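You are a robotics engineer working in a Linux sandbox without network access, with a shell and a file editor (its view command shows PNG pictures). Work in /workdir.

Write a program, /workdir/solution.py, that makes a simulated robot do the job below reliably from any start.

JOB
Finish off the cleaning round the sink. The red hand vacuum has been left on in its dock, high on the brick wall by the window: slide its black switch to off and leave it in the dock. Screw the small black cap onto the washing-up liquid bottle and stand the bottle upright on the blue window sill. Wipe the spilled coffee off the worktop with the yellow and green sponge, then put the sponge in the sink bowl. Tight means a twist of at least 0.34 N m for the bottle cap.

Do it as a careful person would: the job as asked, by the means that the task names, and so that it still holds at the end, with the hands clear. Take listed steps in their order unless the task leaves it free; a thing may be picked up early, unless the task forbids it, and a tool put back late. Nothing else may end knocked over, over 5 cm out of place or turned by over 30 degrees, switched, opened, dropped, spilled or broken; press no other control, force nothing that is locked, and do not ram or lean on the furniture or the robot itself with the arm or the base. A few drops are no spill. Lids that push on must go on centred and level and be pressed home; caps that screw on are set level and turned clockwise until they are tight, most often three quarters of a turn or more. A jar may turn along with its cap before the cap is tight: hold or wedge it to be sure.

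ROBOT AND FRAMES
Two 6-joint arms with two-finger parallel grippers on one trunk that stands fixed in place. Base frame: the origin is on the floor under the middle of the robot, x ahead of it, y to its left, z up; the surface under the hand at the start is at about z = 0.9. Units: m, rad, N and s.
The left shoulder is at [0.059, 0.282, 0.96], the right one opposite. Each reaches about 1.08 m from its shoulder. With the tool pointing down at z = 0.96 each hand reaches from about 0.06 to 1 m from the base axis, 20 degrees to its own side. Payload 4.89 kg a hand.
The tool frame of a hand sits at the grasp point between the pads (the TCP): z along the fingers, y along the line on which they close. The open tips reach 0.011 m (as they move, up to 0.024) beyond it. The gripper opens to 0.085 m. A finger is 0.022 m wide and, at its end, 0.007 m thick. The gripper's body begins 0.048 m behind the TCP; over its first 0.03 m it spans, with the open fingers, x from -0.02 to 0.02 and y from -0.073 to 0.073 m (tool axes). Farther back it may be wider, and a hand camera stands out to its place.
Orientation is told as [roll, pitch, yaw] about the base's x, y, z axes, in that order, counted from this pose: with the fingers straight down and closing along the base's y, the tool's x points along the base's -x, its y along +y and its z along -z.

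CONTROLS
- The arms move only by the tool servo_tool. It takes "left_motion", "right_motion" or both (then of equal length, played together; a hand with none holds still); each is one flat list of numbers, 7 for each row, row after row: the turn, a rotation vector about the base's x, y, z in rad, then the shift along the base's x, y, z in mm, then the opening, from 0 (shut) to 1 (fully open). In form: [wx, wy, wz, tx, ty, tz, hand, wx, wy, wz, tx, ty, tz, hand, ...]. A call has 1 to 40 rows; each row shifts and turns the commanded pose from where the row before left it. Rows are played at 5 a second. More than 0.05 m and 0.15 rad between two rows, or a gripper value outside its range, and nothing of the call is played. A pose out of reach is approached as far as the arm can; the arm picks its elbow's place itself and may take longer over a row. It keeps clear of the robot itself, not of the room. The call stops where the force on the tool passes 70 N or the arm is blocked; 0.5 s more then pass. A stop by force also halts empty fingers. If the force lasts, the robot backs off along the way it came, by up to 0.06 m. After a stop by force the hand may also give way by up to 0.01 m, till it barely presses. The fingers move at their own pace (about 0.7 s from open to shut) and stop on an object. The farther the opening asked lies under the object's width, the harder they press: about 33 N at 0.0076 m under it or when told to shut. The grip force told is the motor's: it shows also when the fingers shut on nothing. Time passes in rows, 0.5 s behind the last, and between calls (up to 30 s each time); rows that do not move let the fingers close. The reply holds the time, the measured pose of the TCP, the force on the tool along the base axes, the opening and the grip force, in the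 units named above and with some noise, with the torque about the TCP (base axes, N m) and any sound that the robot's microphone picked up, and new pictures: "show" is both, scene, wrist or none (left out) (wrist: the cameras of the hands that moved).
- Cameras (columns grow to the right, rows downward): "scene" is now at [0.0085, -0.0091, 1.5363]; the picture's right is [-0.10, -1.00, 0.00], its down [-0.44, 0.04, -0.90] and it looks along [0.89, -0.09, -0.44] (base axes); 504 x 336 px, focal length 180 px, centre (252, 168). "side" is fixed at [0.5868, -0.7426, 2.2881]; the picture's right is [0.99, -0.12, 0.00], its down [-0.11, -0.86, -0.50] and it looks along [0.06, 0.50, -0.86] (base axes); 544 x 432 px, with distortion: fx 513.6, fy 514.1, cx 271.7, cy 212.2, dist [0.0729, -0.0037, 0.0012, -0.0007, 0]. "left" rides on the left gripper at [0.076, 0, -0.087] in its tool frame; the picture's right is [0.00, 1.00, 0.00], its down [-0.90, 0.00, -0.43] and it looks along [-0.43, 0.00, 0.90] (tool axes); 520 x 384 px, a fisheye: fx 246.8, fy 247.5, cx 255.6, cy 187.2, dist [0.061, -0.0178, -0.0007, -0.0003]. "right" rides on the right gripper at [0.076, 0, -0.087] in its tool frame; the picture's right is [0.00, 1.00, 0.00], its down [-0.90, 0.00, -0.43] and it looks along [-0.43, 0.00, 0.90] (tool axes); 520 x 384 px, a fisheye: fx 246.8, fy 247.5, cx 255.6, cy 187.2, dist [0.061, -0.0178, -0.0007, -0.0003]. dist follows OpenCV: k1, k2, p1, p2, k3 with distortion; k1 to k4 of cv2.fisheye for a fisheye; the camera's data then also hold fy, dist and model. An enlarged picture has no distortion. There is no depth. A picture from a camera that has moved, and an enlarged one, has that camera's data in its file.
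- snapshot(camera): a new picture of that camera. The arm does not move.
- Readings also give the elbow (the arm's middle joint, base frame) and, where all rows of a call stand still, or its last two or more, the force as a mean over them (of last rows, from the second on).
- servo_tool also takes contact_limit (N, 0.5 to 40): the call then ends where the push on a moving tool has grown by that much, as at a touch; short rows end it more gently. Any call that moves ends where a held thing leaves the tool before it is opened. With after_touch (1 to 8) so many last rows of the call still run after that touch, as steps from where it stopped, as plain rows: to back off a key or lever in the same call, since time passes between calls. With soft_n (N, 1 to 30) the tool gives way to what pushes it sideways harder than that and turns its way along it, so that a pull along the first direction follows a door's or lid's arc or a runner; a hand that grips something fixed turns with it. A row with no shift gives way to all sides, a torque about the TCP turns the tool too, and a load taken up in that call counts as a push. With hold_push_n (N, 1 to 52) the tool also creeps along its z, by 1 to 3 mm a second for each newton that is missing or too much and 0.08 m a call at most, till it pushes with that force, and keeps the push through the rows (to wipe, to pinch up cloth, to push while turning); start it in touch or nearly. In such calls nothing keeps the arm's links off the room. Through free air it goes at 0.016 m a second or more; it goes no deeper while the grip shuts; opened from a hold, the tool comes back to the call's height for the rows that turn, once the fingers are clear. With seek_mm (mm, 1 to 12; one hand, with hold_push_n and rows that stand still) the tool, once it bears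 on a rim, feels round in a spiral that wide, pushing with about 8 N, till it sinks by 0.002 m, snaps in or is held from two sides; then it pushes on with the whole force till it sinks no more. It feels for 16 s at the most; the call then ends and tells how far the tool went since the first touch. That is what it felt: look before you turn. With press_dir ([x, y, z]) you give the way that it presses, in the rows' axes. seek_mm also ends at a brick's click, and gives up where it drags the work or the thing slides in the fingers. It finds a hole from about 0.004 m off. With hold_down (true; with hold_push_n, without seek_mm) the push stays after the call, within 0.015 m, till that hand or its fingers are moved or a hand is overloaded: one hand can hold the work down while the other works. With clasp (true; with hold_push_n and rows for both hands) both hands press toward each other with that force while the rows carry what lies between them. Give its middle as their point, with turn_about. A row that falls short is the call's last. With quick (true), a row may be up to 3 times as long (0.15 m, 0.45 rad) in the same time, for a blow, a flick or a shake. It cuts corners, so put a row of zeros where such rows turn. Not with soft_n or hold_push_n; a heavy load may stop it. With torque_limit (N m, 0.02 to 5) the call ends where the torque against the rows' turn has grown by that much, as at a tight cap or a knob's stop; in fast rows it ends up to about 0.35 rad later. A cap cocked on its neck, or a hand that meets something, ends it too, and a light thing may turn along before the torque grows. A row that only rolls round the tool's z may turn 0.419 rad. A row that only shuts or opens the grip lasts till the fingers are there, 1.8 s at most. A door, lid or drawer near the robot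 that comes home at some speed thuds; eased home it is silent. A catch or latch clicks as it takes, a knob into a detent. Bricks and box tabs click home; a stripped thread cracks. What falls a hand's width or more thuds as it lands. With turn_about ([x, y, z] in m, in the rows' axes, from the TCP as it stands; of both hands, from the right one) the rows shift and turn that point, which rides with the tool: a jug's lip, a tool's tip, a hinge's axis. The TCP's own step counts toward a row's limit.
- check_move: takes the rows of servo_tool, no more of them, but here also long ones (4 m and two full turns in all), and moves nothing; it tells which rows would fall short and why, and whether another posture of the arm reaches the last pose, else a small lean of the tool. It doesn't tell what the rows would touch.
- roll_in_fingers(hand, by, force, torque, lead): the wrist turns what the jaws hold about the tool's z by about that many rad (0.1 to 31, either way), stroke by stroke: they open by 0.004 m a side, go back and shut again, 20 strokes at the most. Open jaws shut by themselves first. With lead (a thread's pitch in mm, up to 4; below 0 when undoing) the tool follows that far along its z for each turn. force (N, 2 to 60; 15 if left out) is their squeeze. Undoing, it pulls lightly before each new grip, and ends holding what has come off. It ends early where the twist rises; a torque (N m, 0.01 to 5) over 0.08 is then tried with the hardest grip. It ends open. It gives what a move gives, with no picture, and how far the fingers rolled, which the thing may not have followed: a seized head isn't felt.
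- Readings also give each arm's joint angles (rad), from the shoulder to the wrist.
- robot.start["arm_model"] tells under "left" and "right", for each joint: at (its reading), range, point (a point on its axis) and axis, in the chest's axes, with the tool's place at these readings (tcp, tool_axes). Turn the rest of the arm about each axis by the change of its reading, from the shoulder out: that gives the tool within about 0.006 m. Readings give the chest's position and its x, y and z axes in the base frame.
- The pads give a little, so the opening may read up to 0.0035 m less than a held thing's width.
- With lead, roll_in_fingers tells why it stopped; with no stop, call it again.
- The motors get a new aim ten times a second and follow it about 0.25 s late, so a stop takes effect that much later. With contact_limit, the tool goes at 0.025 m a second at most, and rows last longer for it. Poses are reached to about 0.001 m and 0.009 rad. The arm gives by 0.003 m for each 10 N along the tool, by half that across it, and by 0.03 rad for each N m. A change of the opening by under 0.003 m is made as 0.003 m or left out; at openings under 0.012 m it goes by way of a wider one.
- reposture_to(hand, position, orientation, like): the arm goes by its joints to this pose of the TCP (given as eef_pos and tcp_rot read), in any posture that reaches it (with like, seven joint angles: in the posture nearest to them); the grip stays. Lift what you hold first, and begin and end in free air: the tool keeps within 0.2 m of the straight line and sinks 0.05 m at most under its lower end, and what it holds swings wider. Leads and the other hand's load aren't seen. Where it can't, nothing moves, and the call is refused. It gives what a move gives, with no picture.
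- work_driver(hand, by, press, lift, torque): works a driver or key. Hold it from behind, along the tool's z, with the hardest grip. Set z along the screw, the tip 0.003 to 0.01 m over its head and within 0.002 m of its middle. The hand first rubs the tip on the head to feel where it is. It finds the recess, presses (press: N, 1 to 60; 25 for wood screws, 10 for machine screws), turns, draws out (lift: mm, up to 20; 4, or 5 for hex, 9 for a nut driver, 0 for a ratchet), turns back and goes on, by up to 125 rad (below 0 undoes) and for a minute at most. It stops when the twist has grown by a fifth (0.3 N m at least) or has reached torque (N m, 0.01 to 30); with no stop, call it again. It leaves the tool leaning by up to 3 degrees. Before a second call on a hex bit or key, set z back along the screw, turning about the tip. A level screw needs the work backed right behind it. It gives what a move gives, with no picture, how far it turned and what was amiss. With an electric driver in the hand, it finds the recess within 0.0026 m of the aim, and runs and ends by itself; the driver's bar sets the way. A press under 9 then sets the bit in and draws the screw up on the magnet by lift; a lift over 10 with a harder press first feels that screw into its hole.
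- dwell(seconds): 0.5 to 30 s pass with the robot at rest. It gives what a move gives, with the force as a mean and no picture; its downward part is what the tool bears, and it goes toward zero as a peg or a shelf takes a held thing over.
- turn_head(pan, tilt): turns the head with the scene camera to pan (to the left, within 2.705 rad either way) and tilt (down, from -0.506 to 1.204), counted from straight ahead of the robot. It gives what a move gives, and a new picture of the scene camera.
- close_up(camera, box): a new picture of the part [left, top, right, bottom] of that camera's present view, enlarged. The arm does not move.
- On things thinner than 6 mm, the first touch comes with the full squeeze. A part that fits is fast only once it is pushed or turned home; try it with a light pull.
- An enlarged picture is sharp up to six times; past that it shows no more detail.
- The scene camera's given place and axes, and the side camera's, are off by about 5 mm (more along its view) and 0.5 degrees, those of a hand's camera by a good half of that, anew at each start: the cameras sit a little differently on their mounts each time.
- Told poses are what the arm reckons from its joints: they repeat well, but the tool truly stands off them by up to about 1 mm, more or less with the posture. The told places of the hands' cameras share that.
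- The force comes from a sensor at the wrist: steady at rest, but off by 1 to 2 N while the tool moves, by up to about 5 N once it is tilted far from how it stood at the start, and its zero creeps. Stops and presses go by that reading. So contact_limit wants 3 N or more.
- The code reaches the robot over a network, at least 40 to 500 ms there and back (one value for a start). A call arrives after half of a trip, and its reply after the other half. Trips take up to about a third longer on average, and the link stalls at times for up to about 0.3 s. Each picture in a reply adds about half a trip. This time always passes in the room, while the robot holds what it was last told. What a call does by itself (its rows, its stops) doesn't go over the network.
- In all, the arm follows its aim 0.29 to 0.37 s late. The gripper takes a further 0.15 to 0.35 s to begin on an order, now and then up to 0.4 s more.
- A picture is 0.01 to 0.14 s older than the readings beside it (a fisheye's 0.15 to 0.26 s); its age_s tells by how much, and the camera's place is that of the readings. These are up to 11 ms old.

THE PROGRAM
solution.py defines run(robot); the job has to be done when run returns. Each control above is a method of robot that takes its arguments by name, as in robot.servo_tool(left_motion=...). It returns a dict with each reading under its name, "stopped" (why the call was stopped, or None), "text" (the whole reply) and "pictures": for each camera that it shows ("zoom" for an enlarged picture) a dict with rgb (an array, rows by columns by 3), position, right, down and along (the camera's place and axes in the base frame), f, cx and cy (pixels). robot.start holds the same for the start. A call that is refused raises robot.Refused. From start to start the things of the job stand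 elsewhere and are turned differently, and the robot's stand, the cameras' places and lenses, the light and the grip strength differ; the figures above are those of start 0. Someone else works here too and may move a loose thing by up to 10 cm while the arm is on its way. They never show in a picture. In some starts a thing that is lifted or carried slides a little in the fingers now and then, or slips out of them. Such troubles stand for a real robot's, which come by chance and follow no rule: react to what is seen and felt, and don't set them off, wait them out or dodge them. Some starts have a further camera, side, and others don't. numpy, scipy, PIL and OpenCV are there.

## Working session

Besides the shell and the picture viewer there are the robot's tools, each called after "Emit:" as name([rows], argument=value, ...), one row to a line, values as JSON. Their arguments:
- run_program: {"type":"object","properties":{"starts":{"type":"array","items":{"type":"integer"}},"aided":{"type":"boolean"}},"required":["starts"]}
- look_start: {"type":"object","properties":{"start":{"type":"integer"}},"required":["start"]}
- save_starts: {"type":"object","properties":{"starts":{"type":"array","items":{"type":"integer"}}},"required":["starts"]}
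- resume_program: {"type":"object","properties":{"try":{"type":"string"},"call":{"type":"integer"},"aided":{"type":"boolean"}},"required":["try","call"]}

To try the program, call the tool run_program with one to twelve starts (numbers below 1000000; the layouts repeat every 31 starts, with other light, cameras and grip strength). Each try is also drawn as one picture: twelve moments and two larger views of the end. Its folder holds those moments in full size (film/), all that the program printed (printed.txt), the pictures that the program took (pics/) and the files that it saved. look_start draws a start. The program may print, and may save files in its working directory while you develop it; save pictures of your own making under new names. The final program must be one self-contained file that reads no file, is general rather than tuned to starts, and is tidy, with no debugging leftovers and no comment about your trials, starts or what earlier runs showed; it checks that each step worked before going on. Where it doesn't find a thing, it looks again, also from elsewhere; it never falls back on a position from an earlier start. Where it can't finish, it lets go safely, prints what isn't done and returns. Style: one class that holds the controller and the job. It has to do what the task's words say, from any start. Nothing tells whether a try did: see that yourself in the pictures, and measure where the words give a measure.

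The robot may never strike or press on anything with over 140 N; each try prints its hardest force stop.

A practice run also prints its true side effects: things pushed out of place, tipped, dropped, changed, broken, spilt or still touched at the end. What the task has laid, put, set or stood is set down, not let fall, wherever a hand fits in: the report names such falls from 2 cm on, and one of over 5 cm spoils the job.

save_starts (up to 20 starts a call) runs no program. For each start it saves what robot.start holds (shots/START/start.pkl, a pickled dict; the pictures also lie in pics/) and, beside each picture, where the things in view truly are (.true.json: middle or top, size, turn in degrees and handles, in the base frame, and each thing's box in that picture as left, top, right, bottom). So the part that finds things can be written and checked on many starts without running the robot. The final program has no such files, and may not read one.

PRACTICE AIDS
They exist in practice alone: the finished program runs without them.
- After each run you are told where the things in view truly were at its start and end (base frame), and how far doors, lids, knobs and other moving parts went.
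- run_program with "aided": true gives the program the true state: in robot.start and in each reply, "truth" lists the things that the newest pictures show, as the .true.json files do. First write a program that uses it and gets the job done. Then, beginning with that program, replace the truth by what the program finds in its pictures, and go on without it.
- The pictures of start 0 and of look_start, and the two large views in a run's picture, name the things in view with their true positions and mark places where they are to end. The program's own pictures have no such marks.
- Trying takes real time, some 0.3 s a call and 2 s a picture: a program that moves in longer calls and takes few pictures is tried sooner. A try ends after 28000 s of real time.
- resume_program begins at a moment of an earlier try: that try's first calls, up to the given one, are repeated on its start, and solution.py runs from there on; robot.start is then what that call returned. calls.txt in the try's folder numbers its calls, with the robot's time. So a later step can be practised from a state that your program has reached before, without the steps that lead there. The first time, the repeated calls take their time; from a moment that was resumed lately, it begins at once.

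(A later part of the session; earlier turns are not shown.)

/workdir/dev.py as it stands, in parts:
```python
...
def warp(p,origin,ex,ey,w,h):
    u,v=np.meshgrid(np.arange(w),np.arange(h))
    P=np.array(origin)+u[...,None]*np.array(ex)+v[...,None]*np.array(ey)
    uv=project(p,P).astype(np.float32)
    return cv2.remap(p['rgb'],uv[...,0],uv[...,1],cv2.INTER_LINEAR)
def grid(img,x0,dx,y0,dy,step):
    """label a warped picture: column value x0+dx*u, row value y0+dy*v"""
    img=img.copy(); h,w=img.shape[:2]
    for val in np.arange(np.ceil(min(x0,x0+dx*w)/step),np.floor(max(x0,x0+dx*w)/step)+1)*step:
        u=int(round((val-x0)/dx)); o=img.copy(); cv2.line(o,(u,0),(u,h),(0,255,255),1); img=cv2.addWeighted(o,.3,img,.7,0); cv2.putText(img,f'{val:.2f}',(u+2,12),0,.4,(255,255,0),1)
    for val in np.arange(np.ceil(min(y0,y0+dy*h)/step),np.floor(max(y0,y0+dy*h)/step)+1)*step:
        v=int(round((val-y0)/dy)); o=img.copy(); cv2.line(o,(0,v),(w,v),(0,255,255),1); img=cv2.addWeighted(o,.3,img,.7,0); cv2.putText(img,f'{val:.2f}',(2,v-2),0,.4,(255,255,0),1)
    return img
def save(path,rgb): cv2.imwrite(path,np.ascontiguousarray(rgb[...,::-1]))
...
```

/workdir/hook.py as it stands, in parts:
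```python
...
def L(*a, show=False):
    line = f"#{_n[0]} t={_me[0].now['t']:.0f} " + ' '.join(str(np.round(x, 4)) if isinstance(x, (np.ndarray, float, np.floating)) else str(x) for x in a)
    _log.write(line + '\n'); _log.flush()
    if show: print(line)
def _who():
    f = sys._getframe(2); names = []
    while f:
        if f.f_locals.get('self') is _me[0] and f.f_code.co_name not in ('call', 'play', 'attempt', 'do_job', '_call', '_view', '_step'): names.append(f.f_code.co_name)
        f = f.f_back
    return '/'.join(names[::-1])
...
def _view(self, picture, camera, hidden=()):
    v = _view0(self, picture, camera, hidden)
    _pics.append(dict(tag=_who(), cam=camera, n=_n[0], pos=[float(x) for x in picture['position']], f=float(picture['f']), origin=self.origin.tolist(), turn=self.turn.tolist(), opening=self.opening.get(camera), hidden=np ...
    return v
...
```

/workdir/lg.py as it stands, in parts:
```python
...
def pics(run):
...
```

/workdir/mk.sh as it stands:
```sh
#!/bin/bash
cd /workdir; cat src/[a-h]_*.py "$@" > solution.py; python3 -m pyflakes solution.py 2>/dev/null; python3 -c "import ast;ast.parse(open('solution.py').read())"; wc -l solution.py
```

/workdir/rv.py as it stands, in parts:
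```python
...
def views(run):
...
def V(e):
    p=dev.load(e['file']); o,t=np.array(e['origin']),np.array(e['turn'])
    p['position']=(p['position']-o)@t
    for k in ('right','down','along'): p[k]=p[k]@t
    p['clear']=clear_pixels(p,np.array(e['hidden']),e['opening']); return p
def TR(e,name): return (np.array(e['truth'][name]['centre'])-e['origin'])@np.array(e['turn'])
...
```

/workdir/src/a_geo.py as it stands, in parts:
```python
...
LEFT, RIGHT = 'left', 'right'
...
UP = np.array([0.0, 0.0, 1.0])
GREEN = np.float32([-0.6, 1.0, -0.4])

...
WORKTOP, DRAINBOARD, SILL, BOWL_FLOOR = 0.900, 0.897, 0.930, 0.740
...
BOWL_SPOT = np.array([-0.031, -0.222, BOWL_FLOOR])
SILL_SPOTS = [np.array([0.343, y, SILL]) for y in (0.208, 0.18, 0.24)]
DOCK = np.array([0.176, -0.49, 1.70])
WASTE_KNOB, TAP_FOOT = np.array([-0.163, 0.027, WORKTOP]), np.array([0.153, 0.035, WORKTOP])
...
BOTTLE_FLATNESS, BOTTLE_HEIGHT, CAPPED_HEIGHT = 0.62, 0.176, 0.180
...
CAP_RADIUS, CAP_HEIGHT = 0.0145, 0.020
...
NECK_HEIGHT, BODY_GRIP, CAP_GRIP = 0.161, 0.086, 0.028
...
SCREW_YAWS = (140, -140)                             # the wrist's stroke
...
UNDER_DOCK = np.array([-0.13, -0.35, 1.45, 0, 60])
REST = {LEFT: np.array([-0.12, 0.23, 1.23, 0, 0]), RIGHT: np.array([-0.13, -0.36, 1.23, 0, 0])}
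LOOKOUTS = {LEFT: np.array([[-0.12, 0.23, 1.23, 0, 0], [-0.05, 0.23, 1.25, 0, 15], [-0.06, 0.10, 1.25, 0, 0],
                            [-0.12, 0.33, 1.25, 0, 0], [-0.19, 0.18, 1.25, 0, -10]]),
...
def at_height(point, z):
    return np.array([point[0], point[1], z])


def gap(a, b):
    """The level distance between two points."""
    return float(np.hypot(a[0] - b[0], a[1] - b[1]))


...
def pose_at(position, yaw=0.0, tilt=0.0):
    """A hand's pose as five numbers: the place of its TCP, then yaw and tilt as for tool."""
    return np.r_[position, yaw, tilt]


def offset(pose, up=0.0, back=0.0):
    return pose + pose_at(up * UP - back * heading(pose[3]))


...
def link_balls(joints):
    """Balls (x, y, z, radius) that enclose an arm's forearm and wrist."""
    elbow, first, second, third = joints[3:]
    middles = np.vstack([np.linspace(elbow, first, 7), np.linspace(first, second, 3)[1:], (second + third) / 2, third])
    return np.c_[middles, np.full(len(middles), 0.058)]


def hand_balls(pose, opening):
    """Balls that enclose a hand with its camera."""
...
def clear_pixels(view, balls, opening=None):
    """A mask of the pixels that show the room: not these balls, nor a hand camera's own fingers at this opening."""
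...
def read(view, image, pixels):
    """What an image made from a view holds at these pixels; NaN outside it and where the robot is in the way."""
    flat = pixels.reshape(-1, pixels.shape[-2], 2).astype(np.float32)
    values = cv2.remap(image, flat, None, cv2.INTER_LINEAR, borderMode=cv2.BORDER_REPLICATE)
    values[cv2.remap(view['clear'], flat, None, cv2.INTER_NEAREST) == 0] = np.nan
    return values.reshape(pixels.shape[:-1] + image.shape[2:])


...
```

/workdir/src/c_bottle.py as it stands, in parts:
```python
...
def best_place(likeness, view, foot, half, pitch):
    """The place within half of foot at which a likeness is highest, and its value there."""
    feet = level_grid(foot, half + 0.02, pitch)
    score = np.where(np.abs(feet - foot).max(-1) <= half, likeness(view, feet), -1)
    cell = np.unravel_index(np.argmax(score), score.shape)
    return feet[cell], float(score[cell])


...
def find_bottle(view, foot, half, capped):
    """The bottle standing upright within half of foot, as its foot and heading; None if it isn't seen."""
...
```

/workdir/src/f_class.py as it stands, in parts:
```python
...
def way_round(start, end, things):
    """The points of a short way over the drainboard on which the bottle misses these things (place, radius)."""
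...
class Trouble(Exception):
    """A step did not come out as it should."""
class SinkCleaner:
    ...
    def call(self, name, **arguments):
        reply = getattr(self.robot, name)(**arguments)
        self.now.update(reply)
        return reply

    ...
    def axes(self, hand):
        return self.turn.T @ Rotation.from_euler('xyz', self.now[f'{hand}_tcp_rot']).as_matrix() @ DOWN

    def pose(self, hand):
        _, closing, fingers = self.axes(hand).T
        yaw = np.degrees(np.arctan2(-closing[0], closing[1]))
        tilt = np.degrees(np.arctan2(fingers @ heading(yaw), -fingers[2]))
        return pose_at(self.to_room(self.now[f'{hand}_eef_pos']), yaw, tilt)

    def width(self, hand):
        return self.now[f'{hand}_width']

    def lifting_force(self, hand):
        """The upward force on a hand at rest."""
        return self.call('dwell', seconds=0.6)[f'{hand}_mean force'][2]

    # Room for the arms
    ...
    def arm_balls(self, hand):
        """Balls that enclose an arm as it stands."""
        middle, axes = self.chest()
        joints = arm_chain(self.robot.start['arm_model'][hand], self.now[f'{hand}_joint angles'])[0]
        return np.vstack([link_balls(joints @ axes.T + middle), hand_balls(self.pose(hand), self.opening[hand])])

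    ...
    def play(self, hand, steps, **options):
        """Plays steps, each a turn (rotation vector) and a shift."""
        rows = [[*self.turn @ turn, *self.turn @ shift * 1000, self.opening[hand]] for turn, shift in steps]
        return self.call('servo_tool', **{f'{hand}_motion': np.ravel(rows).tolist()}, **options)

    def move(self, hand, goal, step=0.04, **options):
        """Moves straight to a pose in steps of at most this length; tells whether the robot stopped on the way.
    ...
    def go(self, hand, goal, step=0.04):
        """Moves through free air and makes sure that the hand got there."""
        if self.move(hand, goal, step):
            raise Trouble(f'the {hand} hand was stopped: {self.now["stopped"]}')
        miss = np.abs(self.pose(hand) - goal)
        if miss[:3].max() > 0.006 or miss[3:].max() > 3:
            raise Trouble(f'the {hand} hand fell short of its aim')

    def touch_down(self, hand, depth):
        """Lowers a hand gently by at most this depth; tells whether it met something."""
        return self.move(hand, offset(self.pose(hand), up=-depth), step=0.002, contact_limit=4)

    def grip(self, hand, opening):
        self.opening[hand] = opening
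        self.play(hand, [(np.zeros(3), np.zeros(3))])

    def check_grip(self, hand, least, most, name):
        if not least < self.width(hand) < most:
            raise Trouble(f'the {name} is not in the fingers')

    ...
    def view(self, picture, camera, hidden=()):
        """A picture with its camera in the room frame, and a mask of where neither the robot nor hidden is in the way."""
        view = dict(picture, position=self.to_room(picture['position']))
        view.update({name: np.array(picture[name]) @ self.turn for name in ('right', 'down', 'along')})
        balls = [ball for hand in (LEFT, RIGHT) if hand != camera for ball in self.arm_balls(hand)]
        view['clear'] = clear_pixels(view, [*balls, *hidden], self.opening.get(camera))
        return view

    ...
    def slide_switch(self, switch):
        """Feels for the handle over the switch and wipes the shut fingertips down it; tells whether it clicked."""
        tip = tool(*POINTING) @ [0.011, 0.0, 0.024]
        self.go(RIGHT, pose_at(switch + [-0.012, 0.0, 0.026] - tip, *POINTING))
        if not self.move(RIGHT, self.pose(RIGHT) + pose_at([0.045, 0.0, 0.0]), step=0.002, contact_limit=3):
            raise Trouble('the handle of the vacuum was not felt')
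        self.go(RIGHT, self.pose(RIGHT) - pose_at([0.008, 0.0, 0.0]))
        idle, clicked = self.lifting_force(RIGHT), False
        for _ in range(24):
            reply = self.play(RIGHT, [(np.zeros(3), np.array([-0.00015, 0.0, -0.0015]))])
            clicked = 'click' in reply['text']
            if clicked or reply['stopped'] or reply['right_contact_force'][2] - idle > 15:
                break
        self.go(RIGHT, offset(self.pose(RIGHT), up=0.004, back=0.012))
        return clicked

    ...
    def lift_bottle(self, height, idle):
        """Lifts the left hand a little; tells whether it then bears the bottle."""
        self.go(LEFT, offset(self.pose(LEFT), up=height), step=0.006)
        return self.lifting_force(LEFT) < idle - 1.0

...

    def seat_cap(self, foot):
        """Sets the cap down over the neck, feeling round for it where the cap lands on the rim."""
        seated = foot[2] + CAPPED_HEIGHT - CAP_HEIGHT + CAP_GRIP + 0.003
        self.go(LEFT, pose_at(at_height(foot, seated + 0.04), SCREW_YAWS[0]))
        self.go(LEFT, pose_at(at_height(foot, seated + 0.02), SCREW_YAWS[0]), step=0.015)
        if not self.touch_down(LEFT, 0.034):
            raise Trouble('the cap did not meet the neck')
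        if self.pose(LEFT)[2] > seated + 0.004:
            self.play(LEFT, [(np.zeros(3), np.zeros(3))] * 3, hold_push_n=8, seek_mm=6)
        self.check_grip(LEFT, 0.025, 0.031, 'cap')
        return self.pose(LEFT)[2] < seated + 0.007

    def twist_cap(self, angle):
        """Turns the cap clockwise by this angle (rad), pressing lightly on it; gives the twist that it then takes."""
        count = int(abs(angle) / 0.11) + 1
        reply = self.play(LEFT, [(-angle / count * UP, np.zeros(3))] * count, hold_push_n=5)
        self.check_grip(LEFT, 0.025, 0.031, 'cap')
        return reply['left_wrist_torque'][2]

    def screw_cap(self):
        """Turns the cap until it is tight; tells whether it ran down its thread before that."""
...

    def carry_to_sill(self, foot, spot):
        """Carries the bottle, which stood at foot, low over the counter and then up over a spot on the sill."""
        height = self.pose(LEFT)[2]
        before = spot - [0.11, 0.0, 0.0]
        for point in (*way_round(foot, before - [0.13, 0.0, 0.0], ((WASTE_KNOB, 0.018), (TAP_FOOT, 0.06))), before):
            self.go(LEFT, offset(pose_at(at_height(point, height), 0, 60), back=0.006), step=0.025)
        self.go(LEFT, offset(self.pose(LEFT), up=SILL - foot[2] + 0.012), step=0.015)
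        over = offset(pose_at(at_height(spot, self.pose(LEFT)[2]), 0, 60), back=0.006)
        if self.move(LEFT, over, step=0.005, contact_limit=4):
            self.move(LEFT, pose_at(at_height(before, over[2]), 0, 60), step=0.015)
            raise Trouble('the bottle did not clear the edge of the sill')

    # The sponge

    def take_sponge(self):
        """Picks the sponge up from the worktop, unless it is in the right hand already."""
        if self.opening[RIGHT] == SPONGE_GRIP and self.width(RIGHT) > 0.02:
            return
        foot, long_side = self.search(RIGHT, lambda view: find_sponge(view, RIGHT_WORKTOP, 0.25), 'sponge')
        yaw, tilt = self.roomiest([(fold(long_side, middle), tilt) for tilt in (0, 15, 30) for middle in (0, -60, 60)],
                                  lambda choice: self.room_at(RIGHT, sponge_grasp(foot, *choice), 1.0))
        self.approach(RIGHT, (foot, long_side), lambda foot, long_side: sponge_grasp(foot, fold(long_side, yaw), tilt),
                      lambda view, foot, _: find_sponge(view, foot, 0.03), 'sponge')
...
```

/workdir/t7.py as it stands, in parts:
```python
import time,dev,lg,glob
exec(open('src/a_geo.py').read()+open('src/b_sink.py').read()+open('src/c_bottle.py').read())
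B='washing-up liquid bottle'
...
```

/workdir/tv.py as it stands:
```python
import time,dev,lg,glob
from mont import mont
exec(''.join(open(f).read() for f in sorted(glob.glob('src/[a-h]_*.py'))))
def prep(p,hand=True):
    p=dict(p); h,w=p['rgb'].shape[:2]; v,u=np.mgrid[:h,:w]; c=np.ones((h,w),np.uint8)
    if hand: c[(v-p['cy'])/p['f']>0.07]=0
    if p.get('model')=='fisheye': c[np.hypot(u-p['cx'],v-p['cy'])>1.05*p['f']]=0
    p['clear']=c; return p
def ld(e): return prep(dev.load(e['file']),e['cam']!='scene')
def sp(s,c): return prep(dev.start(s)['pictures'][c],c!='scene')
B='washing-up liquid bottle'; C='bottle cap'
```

View /workdir/v/a.png

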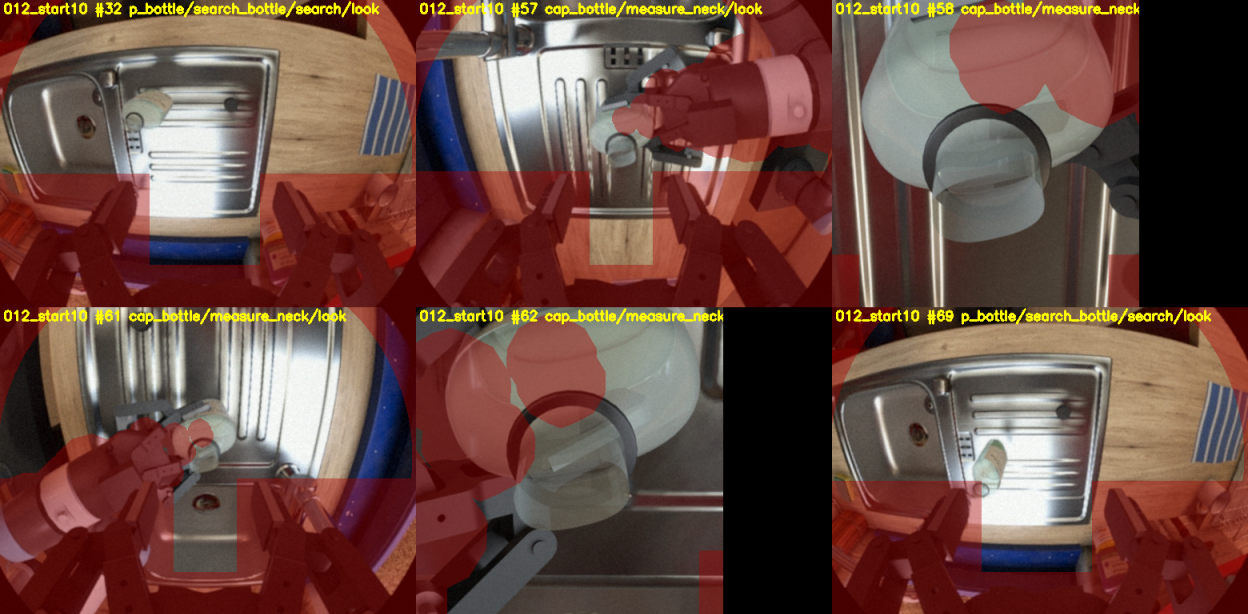

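```bash
cd /workdir && python3 - <<'E'
s=open('src/f_class.py').read()
s=s.replace('''        return np.vstack([link_balls(joints @ axes.T + middle), hand_balls(self.pose(hand), self.opening[hand])])''','''        return np.vstack([link_balls(joints @ axes.T + middle), hand_balls(self.pose(hand), self.width(hand) / 0.085)])''')
s=s.replace('''        balls = [ball for hand in (LEFT, RIGHT) if hand != camera for ball in self.arm_balls(hand)]
        view['clear'] = clear_pixels(view, [*balls, *hidden], self.opening.get(camera))''','''        raised = [ball for hand in (LEFT, RIGHT) if hand != camera for ball in self.arm_balls(hand) if ball[2] > 1.08]
        view['clear'] = clear_pixels(view, [*raised, *hidden], self.opening.get(camera))''')
open('src/f_class.py','w').write(s)
s=open('hook.py').read()
s=s.replace("for b in self.arm_balls(h)] + list","for b in self.arm_balls(h) if b[2] > 1.08] + list").replace("'_view', '_step')","'_view', '_step', '_attempt', 'move', 'go')")
open('hook.py','w').write(s)
E
./mk.sh hook.py
```

```text
1123 solution.py
```

Emit:
run_program(starts=[10], aided=true)

```text
start 10: the program ran to its end; ended at 399 s after 217 calls; force stops 0; side effects: none; picture: runs/013_start10/film.png
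truly, at the start (base frame, m): vacuum switch middle [0.809, -0.442, 1.683], slid to 0.009 (shut 0.0, open 0.009); washing-up liquid bottle middle [0.521, 0.186, 0.985], turned -107.0 degrees; window sill top [0.974, 0.05, 0.93], turned -90.0 degrees; sponge middle [0.75, -0.39, 0.916]; sink bowl top [0.631, -0.121, 0.74], turned -90.0 degrees; bottle cap middle [0.53, 0.34, 0.907], turned -90.0 degrees; roll of freezer bags middle [0.743, 0.553, 1.255], turned -90.0 degrees; tap spout middle [0.762, 0.033, 1.148], turned to 0.0 degrees (shut -15.0, open 95.0); waste knob middle [0.468, 0.079, 0.908], turned to -0.0 degrees (shut 0.0, open 70.0); roll of bin bags middle [0.743, 0.602, 1.257], turned -90.0 degrees; ice cube bag box middle [0.742, 0.602, 1.295], turned 0.0 degrees; washing soda box middle [0.685, 0.684, 1.298], turned -90.0 degrees; tap lever middle [0.784, -0.007, 1.012], turned to 0.0 degrees (shut 0.0, open 30.0); soap pump middle [0.896, 0.496, 1.134], slid to -0.0 (shut 0.0, open 0.013)
truly, at the end (base frame, m): vacuum switch middle [0.809, -0.442, 1.674], slid to 0.0001 (shut 0.0, open 0.009); washing-up liquid bottle middle [0.884, 0.264, 0.989], turned -177.0 degrees; window sill top [0.974, 0.05, 0.93], turned -90.0 degrees; sponge middle [0.602, -0.165, 0.756]; sink bowl top [0.631, -0.121, 0.74], turned -90.0 degrees; roll of freezer bags middle [0.743, 0.553, 1.255], turned -90.0 degrees; tap spout middle [0.762, 0.033, 1.148], turned to 0.0 degrees (shut -15.0, open 95.0); waste knob middle [0.468, 0.079, 0.908], turned to -0.0 degrees (shut 0.0, open 70.0); roll of bin bags middle [0.743, 0.602, 1.257], turned -90.0 degrees; bottle cap middle [0.888, 0.264, 1.071], turned 105.0 degrees; washing soda box middle [0.685, 0.684, 1.298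], turned -90.0 degrees; soap pump middle [0.896, 0.496, 1.134], slid to -0.0 (shut 0.0, open 0.013)
truly, parts that move: vacuum switch slides from 0 (shut) to 9 (open) mm: 9 at the start, 0.1 to 9 on the way, 0.1 at the end; tap spout turns from -15 (shut) to 95 (open) degrees: 0 at the start, 0 to 0 on the way, 0 at the end; waste knob turns from 0 (shut) to 70 (open) degrees: -0 at the start, -0 to -0 on the way, -0 at the end; tap lever turns from 0 (shut) to 30 (open) degrees: 0 at the start, 0 to 0 on the way, 0 at the end; soap pump slides from 0 (shut) to 13 (open) mm: -0 at the start, -0 to -0 on the way, -0 at the end; tap temperature collar turns from -30 (shut) to 45 (open) degrees: -0 at the start, -0 to -0 on the way, -0 at the end; waste pin slides from 0 (shut) to 11 (open) mm: -0 at the start, -0 to -0 on the way, -0 at the end; right stop valve turns from 0 (shut) to 360 (open) degrees: 360 at the start, 360 to 360 on the way, 360 at the end
#122 t=238 TROUBLE stand_bottle_on_sill Trouble('the bottle did not clear the edge of the sill')
#141 t=268 TROUBLE stand_bottle_on_sill Trouble('the bottle was not found')
#154 t=289 EVENT stand_bottle_on_sill ['left hand out of reach, approached as far as the arm can: row 11 (row 11: joint 3 at its end (1 is at the shoulder); short by 0.024 m and 0.0 rad)']
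#154 t=289 TROUBLE stand_bottle_on_sill Trouble('the left hand fell short of its aim')
#167 t=310 EVENT stand_bottle_on_sill ['left hand out of reach, approached as far as the arm can: row 11 (row 11: joint 3 at its end (1 is at the shoulder); short by 0.024 m and 0.0 rad)']
#167 t=310 TROUBLE stand_bottle_on_sill Trouble('the left hand fell short of its aim')
#183 t=334 TROUBLE stand_bottle_on_sill Trouble('the bottle was not found')
Not done: standing the bottle on the sill (the bottle was not found).
#217 t=399 END
```

```bash
cd /workdir && sed -n '/#56 /,/#142 /p' runs/013_start10/log.txt | sed 's/cap_bottle\///; s/stand_bottle_on_sill/sb/' | cut -c1-200; python3 rv.py 013 3 0.8 $(grep -E "find_cap|blue_share|find_bottle|stands_at" runs/013_start10/log.txt | awk '{gsub("#","",$1); if ($1>62 && $1<134) print $1}' | uniq | head -9)
```

```text
#56 t=91 measure_neck l [-0.0108  0.1388  1.1301] [90.  0.] F [-0.5, -0.2, 0.2] T [0.04, -0.08, 0.01] w 0.06 g 0.1
#58 t=91     best_place [[-0.011, 0.1418, 0.897], 0.6792] true ([-0.01, 0.14, 0.986], -165.0, 0) 0.1s
#59 t=96 measure_neck l [-0.0109  0.1387  1.1302] [-0.  0.] F [0.2, -0.2, 0.3] T [0.04, 0.01, 0.0] w 0.06 g 0.0
#60 t=101 measure_neck l [-0.0107  0.1389  1.1298] [-90.   0.] F [-0.4, 0.0, 0.2] T [0.0, -0.05, -0.01] w 0.06 g 0.1
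#62 t=101     best_place [[-0.0107, 0.1423, 0.897], 0.5767] true ([-0.01, 0.14, 0.986], -165.0, 0) 0.1s
#63 t=104 take_cap/approach l [-0.1067  0.2853  1.1248] [-60.  -0.] F [0.2, -0.4, -0.2] T [0.08, 0.02, -0.02] w 0.06 g 0.1
#64 t=104     find_cap [[-0.106, 0.289, 0.897], 0.0] true ([-0.104, 0.284, 0.907], -90.0, 0) 0.0s
#65 t=106 take_cap/approach l [-0.106   0.2892  1.0052] [-60.  -0.] F [-0.3, -0.3, 0.0] T [0.04, -0.04, 0.01] w 0.06 g 0.1
#66 t=106     find_cap [[-0.106, 0.287, 0.897], 0.0] true ([-0.104, 0.284, 0.907], -90.0, 0) 0.0s
#67 t=108 take_cap/approach l [-0.1062  0.2875  0.9246] [-60.   0.] F [-0.2, -0.7, -0.1] T [0.12, -0.04, 0.01] w 0.06 g 0.0
#68 t=110 take_cap/grip l [-0.1062  0.2875  0.9248] [-60.   0.] F [-0.1, -0.6, 0.6] T [0.12, -0.02, 0.01] w 0.0284 g 34.2
#69 t=111 take_cap/grip l [-0.1061  0.2875  0.9248] [-60.   0.] F [-0.1, -0.7, -0.1] T [0.11, -0.02, 0.02] w 0.0512 g 0.0
#70 t=116 take_cap l [-0.1061  0.2874  0.9247] [30.  0.] F [-0.2, -1.0, -0.2] T [0.16, -0.03, -0.01] w 0.0512 g 0.2
#71 t=118 take_cap/grip l [-0.1061  0.2874  0.9247] [30. -0.] F [-0.2, -0.7, 0.1] T [0.14, -0.02, -0.01] w 0.0284 g 33.2
#72 t=120 cap_bottle l [-0.1061  0.2868  1.125 ] [30. -0.] F [0.2, -0.6, -0.4] T [0.09, 0.01, -0.02] w 0.0284 g 33.8
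#73 t=126 seat_cap l [-0.011   0.1423  1.128 ] [140.   0.] F [-0.5, 0.0, 0.1] T [0.01, -0.08, -0.02] w 0.0284 g 33.8
#74 t=128 seat_cap l [-0.0102  0.142   1.108 ] [140.   0.] F [-0.4, -0.4, -0.2] T [0.06, -0.06, 0.0] w 0.0284 g 33.7
#75 t=130 seat_cap/touch_down l [-0.0108  0.1423  1.1004] [140.   0.] F [-0.1, -0.1, 0.2] T [0.04, -0.03, -0.01] w 0.0284 g 33.4 stopped in row 7 (left hand): the force on the tool changed by as much 
#76 t=148 seat_cap l [-0.0064  0.137   1.0875] [140.   0.] F [-2.4, 5.0, 7.3] T [0.21, -0.02, 0.03] w 0.0284 g 34.3 the left tool went since the first touch: [0.0043, -0.0044, 0.0002]
#77 t=149 screw_cap/twist_cap l [-0.0062  0.1372  1.0875] [140.   0.] F [-2.4, 4.9, 5.6] T [0.15, 0.04, 0.03] w 0.0284 g 34.0
#78 t=150 screw_cap/twist_cap l [-0.0065  0.1371  1.0873] [123.   0.] F [-3.0, 4.8, 5.8] T [0.06, 0.21, 0.02] w 0.0284 g 33.4
#79 t=152 screw_cap/twist_cap l [-0.0066  0.1373  1.0871] [106.  -0.] F [-2.6, 4.4, 5.4] T [0.08, 0.25, 0.05] w 0.0284 g 33.8
#80 t=153 screw_cap/twist_cap l [-0.0068  0.1372  1.0869] [88. -0.] F [-2.7, 4.7, 4.2] T [-0.1, 0.32, 0.02] w 0.0284 g 33.5
#81 t=154 screw_cap/twist_cap l [-0.0069  0.1373  1.0867] [71. -0.] F [-1.6, 5.0, 3.5] T [0.06, 0.29, 0.03] w 0.0284 g 34.5
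#82 t=156 screw_cap/twist_cap l [-0.0069  0.1375  1.0864] [54. -0.] F [-2.0, 4.8, 5.5] T [0.06, 0.28, 0.03] w 0.0284 g 34.1
#83 t=157 screw_cap/twist_cap l [-0.007   0.1373  1.0861] [37. -1.] F [-2.2, 4.7, 5.7] T [0.08, 0.22, 0.02] w 0.0284 g 33.5
#84 t=158 screw_cap/twist_cap l [-0.0069  0.1373  1.086 ] [20. -1.] F [-2.0, 4.0, 3.8] T [0.15, 0.21, 0.02] w 0.0284 g 34.1
#85 t=160 screw_cap/twist_cap l [-0.0068  0.1372  1.0858] [ 3. -1.] F [-2.1, 4.5, 5.9] T [0.1, 0.25, 0.02] w 0.0284 g 33.7
#86 t=161 screw_cap/twist_cap l [-0.0068  0.1371  1.0856] [-15.  -1.] F [-2.1, 4.5, 3.5] T [0.08, 0.18, 0.02] w 0.0284 g 33.7
#87 t=162 screw_cap/twist_cap l [-0.0068  0.137   1.0854] [-32.  -1.] F [-2.1, 4.3, 3.8] T [0.12, 0.21, 0.03] w 0.0284 g 33.7
#88 t=164 screw_cap/twist_cap l [-0.007   0.1369  1.0852] [-49.  -1.] F [-2.1, 4.6, 3.6] T [0.07, 0.22, 0.02] w 0.0284 g 34.1
#89 t=165 screw_cap/twist_cap l [-0.0072  0.1368  1.085 ] [-66.  -1.] F [-1.7, 4.4, 3.8] T [0.11, 0.28, 0.03] w 0.0284 g 34.1
#90 t=167 screw_cap/twist_cap l [-0.0073  0.1367  1.0849] [-83.  -0.] F [-1.8, 4.2, 3.5] T [0.15, 0.26, 0.01] w 0.0284 g 33.8
#91 t=168 screw_cap/twist_cap l [-0.0075  0.1368  1.0847] [-100.   -0.] F [-3.0, 4.8, 5.7] T [0.17, 0.41, 0.02] w 0.0284 g 33.7
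#92 t=169 screw_cap/twist_cap l [-0.0075  0.1369  1.0845] [-117.   -0.] F [-3.1, 4.2, 3.7] T [0.27, 0.29, 0.42] w 0.0284 g 33.9
#93 t=170 screw_cap/twist_cap l [-0.0075  0.137   1.0845] [-120.   -0.] F [-2.2, 3.4, 3.2] T [0.25, 0.19, 0.5] w 0.0284 g 33.8
#93 t=170 OK cap_bottle
#94 t=173 withdraw/grip l [-0.0078  0.1381  1.0846] [-120.   -0.] F [-0.2, 0.0, 0.2] T [0.0, -0.04, -0.02] w 0.0592 g 0.0
#95 t=174 withdraw l [-0.0064  0.1344  1.1332] [-122.   -0.] F [-0.2, -0.5, -0.4] T [0.08, -0.04, -0.02] w 0.0592 g 0.0
#96 t=181 withdraw l [-0.1198  0.23    1.2297] [0. 0.] F [-0.1, -0.4, -0.1] T [0.06, -0.05, -0.02] w 0.0852 g 0.1
#97 t=183 withdraw/grip r [-0.0169  0.1366  0.9831] [20. 65.] F [-5.4, -4.7, 2.0] T [0.24, -0.14, 0.22] w 0.0852 g 0.0
#98 t=185 withdraw r [-0.1014  0.106   0.983 ] [20. 65.] F [-5.1, -4.6, 2.6] T [0.2, -0.01, 0.22] w 0.0852 g 0.0
#99 t=186 withdraw r [-0.1294  0.0954  1.1029] [20. 65.] F [-5.2, -3.9, 2.3] T [0.19, -0.09, 0.09] w 0.0852 g 0.1
#100 t=191 withdraw r [-0.1292 -0.3601  1.2301] [-0.  0.] F [0.5, 0.3, 0.5] T [-0.07, 0.08, 0.0] w 0.0852 g 0.1
#101 t=193 sb/free_spot_on_sill l [-6.0000e-04  2.2000e-01  1.2305e+00] [-0. 30.] F [0.2, -1.2, 0.2] T [0.13, 0.02, 0.1] w 0.0852 g 0.1
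#102 t=193     blue_share 1.0 true None 0.0s
#103 t=195 sb/search_bottle/search l [-0.12    0.2301  1.2296] [0. 0.] F [0.5, -0.5, 0.2] T [0.1, 0.06, 0.0] w 0.0852 g 0.2
#104 t=195     find_bottle None true ([-0.013, 0.14, 0.986], -170.0, 1) 1.0s
#105 t=198 sb/search_bottle/search l [-0.0499  0.2305  1.2497] [ 0. 15.] F [-0.1, -0.4, 0.3] T [0.05, -0.02, 0.02] w 0.0852 g 0.0
#106 t=198     find_bottle [[-0.018, 0.138, 0.897], 10] true ([-0.013, 0.141, 0.986], -172.0, 1) 1.2s
#107 t=201 sb l [-0.0182  0.1368  1.1671] [0. 0.] F [-0.3, 0.0, 0.3] T [0.01, -0.04, 0.01] w 0.0852 g 0.1
#108 t=201     find_bottle [[-0.016, 0.139, 0.897], 0] true ([-0.011, 0.141, 0.986], -173.0, 1) 0.2s
#109 t=205 sb l [-0.1416  0.1393  1.1227] [ 0. 60.] F [0.1, -2.4, 1.3] T [0.23, 0.19, 0.34] w 0.0852 g 0.1
#110 t=207 sb l [-0.1024  0.139   0.9837] [ 0. 60.] F [-0.2, -2.4, 1.4] T [0.2, 0.18, 0.35] w 0.0852 g 0.0
#111 t=207     bottle_stands_at True true ([-0.011, 0.141, 0.986], -176.0, 1) 0.0s
#112 t=209 sb l [-0.0219  0.1395  0.9831] [-0. 60.] F [-0.2, -1.9, 1.0] T [0.17, 0.12, 0.28] w 0.0852 g 0.1
#114 t=213 sb/grip l [-0.0221  0.1394  0.9832] [-0. 60.] F [-0.2, -2.2, 1.2] T [0.18, 0.15, 0.32] w 0.042 g 33.4
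#115 t=215 sb/lift_bottle l [-0.0214  0.1393  0.996 ] [-0. 60.] F [0.3, -2.3, -1.3] T [0.2, 0.15, 0.3] w 0.042 g 33.1
#116 t=216 sb/lift_bottle/lifting_force l [-0.0215  0.1392  0.9959] [-0. 60.] F [-0.05, -2.26, -1.3] T [0.2, 0.11, 0.31] w 0.042 g 33.7
#116 t=216     way_round [[0.103, 0.208, 0.93]] true None 0.0s
#117 t=218 sb/carry_to_sill l [0.0974 0.2085 0.9959] [-0. 60.] F [-0.5, -2.1, -0.7] T [0.18, 0.16, 0.31] w 0.042 g 34.2
#118 t=221 sb/carry_to_sill l [0.2266 0.2076 0.9962] [ 0. 60.] F [-0.7, -2.4, -1.2] T [0.21, 0.09, 0.36] w 0.042 g 34.0
#119 t=222 sb/carry_to_sill l [0.2267 0.2079 1.0416] [-0. 60.] F [0.1, -2.4, -1.3] T [0.22, 0.15, 0.33] w 0.042 g 34.1
#120 t=228 sb/carry_to_sill l [0.3308 0.2074 1.0404] [-0. 60.] F [-0.8, -2.3, -0.8] T [0.2, 0.15, 0.34] w 0.0416 g 33.5 stopped in row 23 (left hand): the force on the tool changed by as much as was a
#121 t=231 sb/carry_to_sill l [0.2331 0.2081 1.0417] [-0. 60.] F [0.3, -2.1, -1.0] T [0.21, 0.19, 0.31] w 0.0416 g 33.7
#122 t=238 sb/touch_down l [0.2332 0.2078 0.9879] [-0. 60.] F [0.7, -1.8, 1.7] T [0.16, 0.19, 0.29] w 0.0416 g 33.7 stopped in row 32 (left hand): the force on the tool changed by as much as was asked
#122 t=238 TROUBLE sb Trouble('the bottle did not clear the edge of the sill')
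#123 t=240 withdraw/grip l [0.2333 0.2078 0.9879] [-0. 60.] F [-0.1, -2.1, 1.5] T [0.2, 0.2, 0.33] w 0.0852 g 0.1
#124 t=242 withdraw l [0.1428 0.2079 0.9881] [-0. 60.] F [0.1, -2.1, 1.1] T [0.21, 0.19, 0.3] w 0.0852 g 0.2
#125 t=243 withdraw l [0.1131 0.2081 1.1078] [-0. 60.] F [0.2, -2.2, 1.0] T [0.21, 0.16, 0.28] w 0.0852 g 0.0
#126 t=247 withdraw l [-0.1199  0.2298  1.2303] [-0.  0.] F [0.1, -0.6, 0.1] T [0.09, 0.0, -0.02] w 0.0852 g 0.0
#127 t=248 withdraw r [-0.1299 -0.3594  1.2301] [-0.  0.] F [0.0, 0.2, 0.3] T [-0.04, 0.01, 0.0] w 0.0852 g 0.2
#128 t=250 sb/free_spot_on_sill l [-5.0000e-04  2.2040e-01  1.2299e+00] [ 0. 30.] F [0.0, -1.1, 0.5] T [0.15, 0.04, 0.09] w 0.0852 g 0.0
#129 t=250     blue_share 0.4837 true None 0.0s
#129 t=250     blue_share 0.4874 true None 0.0s
#129 t=250     blue_share 0.5845 true None 0.0s
#130 t=252 sb/free_spot_on_sill l [0.0503 0.2595 1.2   ] [-10.  35.] F [-0.5, -1.6, 0.6] T [0.22, 0.0, 0.18] w 0.0852 g 0.0
#131 t=252     blue_share 0.4164 true None 0.0s
#131 t=252     blue_share 0.3959 true None 0.0s
#131 t=252     blue_share 0.719 true None 0.0s
#132 t=254 sb/search_bottle/search l [-0.1203  0.2309  1.2296] [0. 0.] F [0.1, -0.4, 0.3] T [0.06, 0.01, 0.01] w 0.0852 g 0.1
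#133 t=254     find_bottle None true ([0.249, 0.208, 0.989], -177.0, 3) 1.1s
#134 t=257 sb/search_bottle/search l [-0.0498  0.2296  1.25  ] [ 0. 15.] F [-0.4, -0.9, 0.6] T [0.13, -0.04, 0.04] w 0.0852 g 0.1
#135 t=257     find_bottle None true ([0.249, 0.208, 0.989], -177.0, 3) 1.2s
#136 t=260 sb/search_bottle/search l [-0.0601  0.0998  1.25  ] [0. 0.] F [0.0, -0.2, 0.2] T [0.03, 0.01, -0.01] w 0.0852 g 0.0
#137 t=260     find_bottle None true ([0.249, 0.208, 0.989], -177.0, 3) 1.2s
#138 t=264 sb/search_bottle/search l [-0.1201  0.3304  1.2496] [-0. -1.] F [0.3, -0.5, 0.5] T [0.08, 0.0, 0.0] w 0.0852 g 0.2
#139 t=264     find_bottle None true ([0.249, 0.208, 0.989], -177.0, 3) 1.1s
#140 t=268 sb/search_bottle/search l [-0.1898  0.1802  1.2505] [  0. -10.] F [0.2, 0.3, -0.3] T [-0.04, 0.03, 0.0] w 0.0852 g 0.0
#141 t=268     find_bottle None true ([0.25, 0.208, 0.989], -177.0, 3) 1.1s
#141 t=268 TROUBLE sb Trouble('the bottle was not found')
#142 t=270 withdraw l [-0.1197  0.2296  1.2295] [ 0. -0.] F [-0.2, -0.6, 0.2] T [0.08, -0.05, 0.0] w 0.0852 g 0.0
```

View /workdir/v/a.png

```text
read_image /workdir/v/a.png failed: ret.returncode=1, ret.stderr=b'convert: the picture is 1248x5837 pixels; each side may be at most 4096\n'
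```

```bash
cd /workdir && python3 rv.py 013 3 0.8 64 66 102 106 108 111
```

```text
(no output)
```

View /workdir/v/a.png

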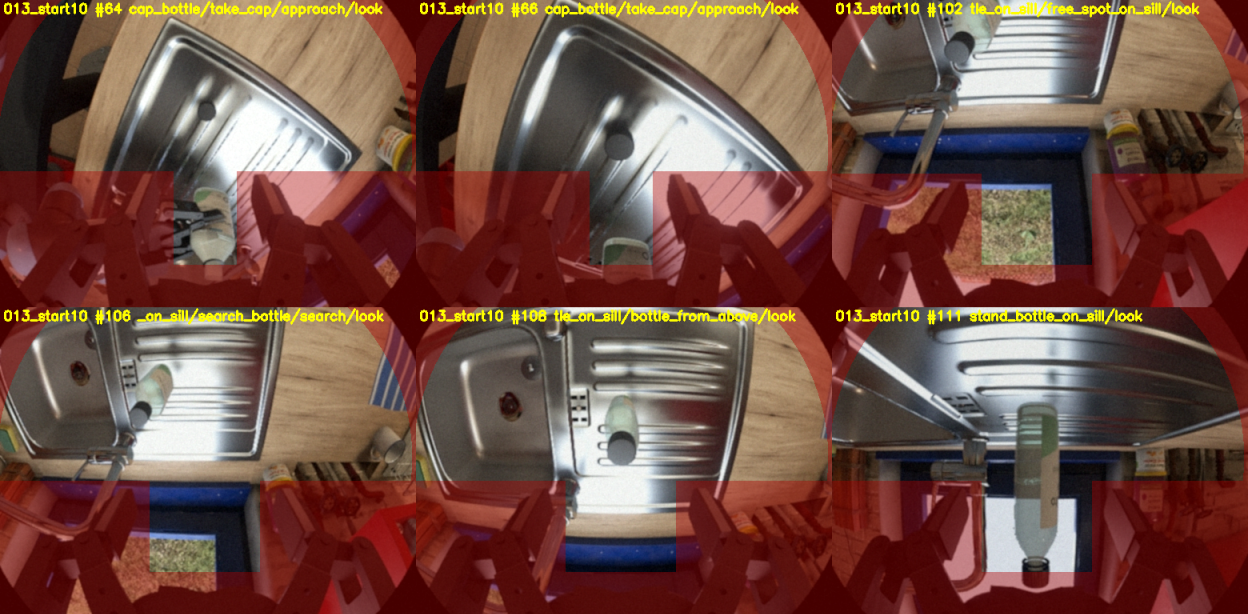

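```bash
cd /workdir && cat > t13.py <<'E'
from rv import *
es=views('013')
for e in es:
    if e['n'] in (106,108):
        v=V(e); t=TR(e,C); b=TR(e,B); print(e['n'],'cap',t.round(4),'bot',b.round(4))
        for z in (1.053,1.057,1.061): print(z,[np.round(x,4) for x in best_place(cap_likeness,v,at_height(t,z),0.015,0.0005)])
for r in sorted(glob.glob('runs/010*')):
    for e in lg.pics(r):
        if e['tag']=='capped':
            t=np.array(e['truth'][C]['centre']); v=ld(e); q,s=best_place(cap_likeness,v,at_height(t,1.057),0.015,0.0005); f=find_bottle(v,at_height(t,0.897),0.03,True); print(r[5:],t,((q-t)*1000).round(1)[:2],round(s,2),((f[0]-t)*1000).round(1)[:2])
e=[e for e in es if e['n']==102][0]; v=V(e)
ims=[dev.grid(dev.warp(v,[0.44,0.40,z],[0,-0.0005,0],[-0.0005,0,0],800,480),0.40,-0.0005,0.44,-0.0005,0.02) for z in (0.93,)]
dev.save('v/a.png',np.vstack(ims))
E
python3 t13.py
```

```text
106 cap [-0.014  0.142  1.067] bot [-0.013  0.141  0.986]
1.053 [array([-0.016,  0.136,  1.053]), np.float64(0.4034)]
1.057 [array([-0.018 ,  0.1375,  1.057 ]), np.float64(0.4048)]
1.061 [array([-0.0205,  0.1395,  1.061 ]), np.float64(0.3963)]
108 cap [-0.01   0.143  1.067] bot [-0.011  0.141  0.986]
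1.053 [array([-0.0145,  0.139 ,  1.053 ]), np.float64(0.4955)]
1.057 [array([-0.016,  0.139,  1.057]), np.float64(0.5191)]
1.061 [array([-0.018,  0.139,  1.061]), np.float64(0.5111)]
010_start3 [0.621 0.139 1.067] [-1.5 -1. ] 0.44 [-2. -1.]
010_start5 [0.621 0.189 1.067] [0.  0.5] 0.53 [0. 1.]
010_start6 [0.621 0.141 1.067] [-2.   1.5] 0.51 [-2.  1.]
010_start7 [0.621 0.191 1.067] [-0.5  0. ] 0.49 [0. 0.]
010_start8 [0.619 0.188 1.067] [-2.  1.] 0.48 [-2.  1.]
010_start9 [0.619 0.192 1.067] [-2.   2.5] 0.4 [-2.  3.]
```

View /workdir/v/a.png

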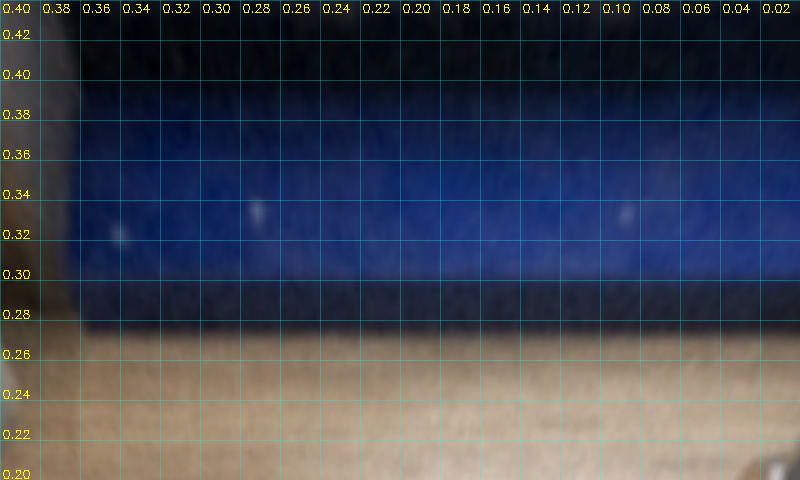

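```bash
cd /workdir && python3 - <<'E'
s=open('src/f_class.py').read()
s=s.replace('''    def lifting_force(self, hand):
        """The upward force on a hand at rest."""
        return self.call('dwell', seconds=0.6)[f'{hand}_mean force'][2]
''','''    def force(self, hand):
        """The force on a hand at rest; its zero drifts, so only changes of it tell anything."""
        return np.array(self.call('dwell', seconds=0.6)[f'{hand}_mean force']) @ self.turn
''')
s=s.replace('self.lifting_force(RIGHT)','self.force(RIGHT)[2]').replace('self.lifting_force(LEFT)','self.force(LEFT)[2]')
a=s.index('    def seat_cap'); b=s.index('    def twist_cap')
s=s[:a]+'''    def seat_cap(self, foot):
        """Sets the cap down over the neck, feeling round if it lands on the rim; tells whether it went on."""
        seated = foot[2] + CAPPED_HEIGHT - CAP_HEIGHT + CAP_GRIP + 0.003
        self.go(LEFT, pose_at(at_height(foot, seated + 0.04), SCREW_YAWS[0]))
        self.go(LEFT, pose_at(at_height(foot, seated + 0.02), SCREW_YAWS[0]), step=0.015)
        idle = self.force(LEFT)
        if not self.touch_down(LEFT, 0.034):
            raise Trouble('the cap did not meet the neck')
        self.play(LEFT, [STILL] * 10, hold_push_n=8)
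        if self.pose(LEFT)[2] > seated + 0.006:
            self.play(LEFT, [STILL] * 3, hold_push_n=8, seek_mm=6)
        self.check_grip(LEFT, 0.025, 0.031, 'cap')
        for _ in range(4):
            side_load = at_height(self.force(LEFT) - idle, 0.0)
            if np.linalg.norm(side_load) < 1.5:
                break
            self.play(LEFT, [(np.zeros(3), 0.0005 * side_load)])
        return self.pose(LEFT)[2] < seated + 0.006

'''+s[b:]
s=s.replace("self.play(hand, [(np.zeros(3), np.zeros(3))])","self.play(hand, [STILL])")
a=s.index('    def carry_to_sill'); b=s.index('    # The sponge')
s=s[:a]+'''    def carry_to_sill(self, foot, spot):
        """Carries the bottle, which stood at foot, low over the drainboard and then up over a spot on the sill."""
        def holding(place, height):
            return offset(pose_at(at_height(place, height), 0, 60), back=0.006)

        low, before = self.pose(LEFT)[2], spot - [0.19, 0.0, 0.0]
        for point in way_round(foot, before, ((WASTE_KNOB, 0.018), (TAP_FOOT, 0.07))):
            self.go(LEFT, holding(point, low), step=0.025)
        for _ in range(2):
            high = low + SILL - DRAINBOARD + 0.012
            self.go(LEFT, holding(before, high), step=0.015)
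            if not self.move(LEFT, holding(spot, high), step=0.005, contact_limit=4):
                return
            if gap(self.pose(LEFT), spot) < 0.04:
                self.go(LEFT, offset(self.pose(LEFT), back=0.008))  # it has met the window frame
                return
            self.go(LEFT, holding(before, high), step=0.015)        # it hangs too low and has met the sill's edge
            self.touch_down(LEFT, 0.07)
            low = self.pose(LEFT)[2] + 0.013
        raise Trouble('the bottle did not clear the edge of the sill')

'''+s[b:]
open('src/f_class.py','w').write(s)
s=open('src/a_geo.py').read()
s=s.replace("np.array([0.343, y, SILL])","np.array([0.341, y, SILL])")
s=s.replace("GREEN = np.float32","STILL = (np.zeros(3), np.zeros(3))\nGREEN = np.float32")
s=s.replace("[[-0.12, 0.23, 1.23, 0, 0], [-0.05, 0.23, 1.25, 0, 15],","[[-0.08, 0.21, 1.25, 0, 5], [-0.04, 0.24, 1.25, 0, 18],")
s=s.replace("LEFT: np.array([-0.12, 0.23, 1.23, 0, 0])","LEFT: np.array([-0.08, 0.21, 1.25, 0, 5])")
open('src/a_geo.py','w').write(s)
s=open('hook.py').read()
s=s.replace("np.round(x, 4)) if","np.round(x, 4).tolist()) if")
open('hook.py','w').write(s)
E
./mk.sh hook.py
```

```text
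1140 solution.py
```

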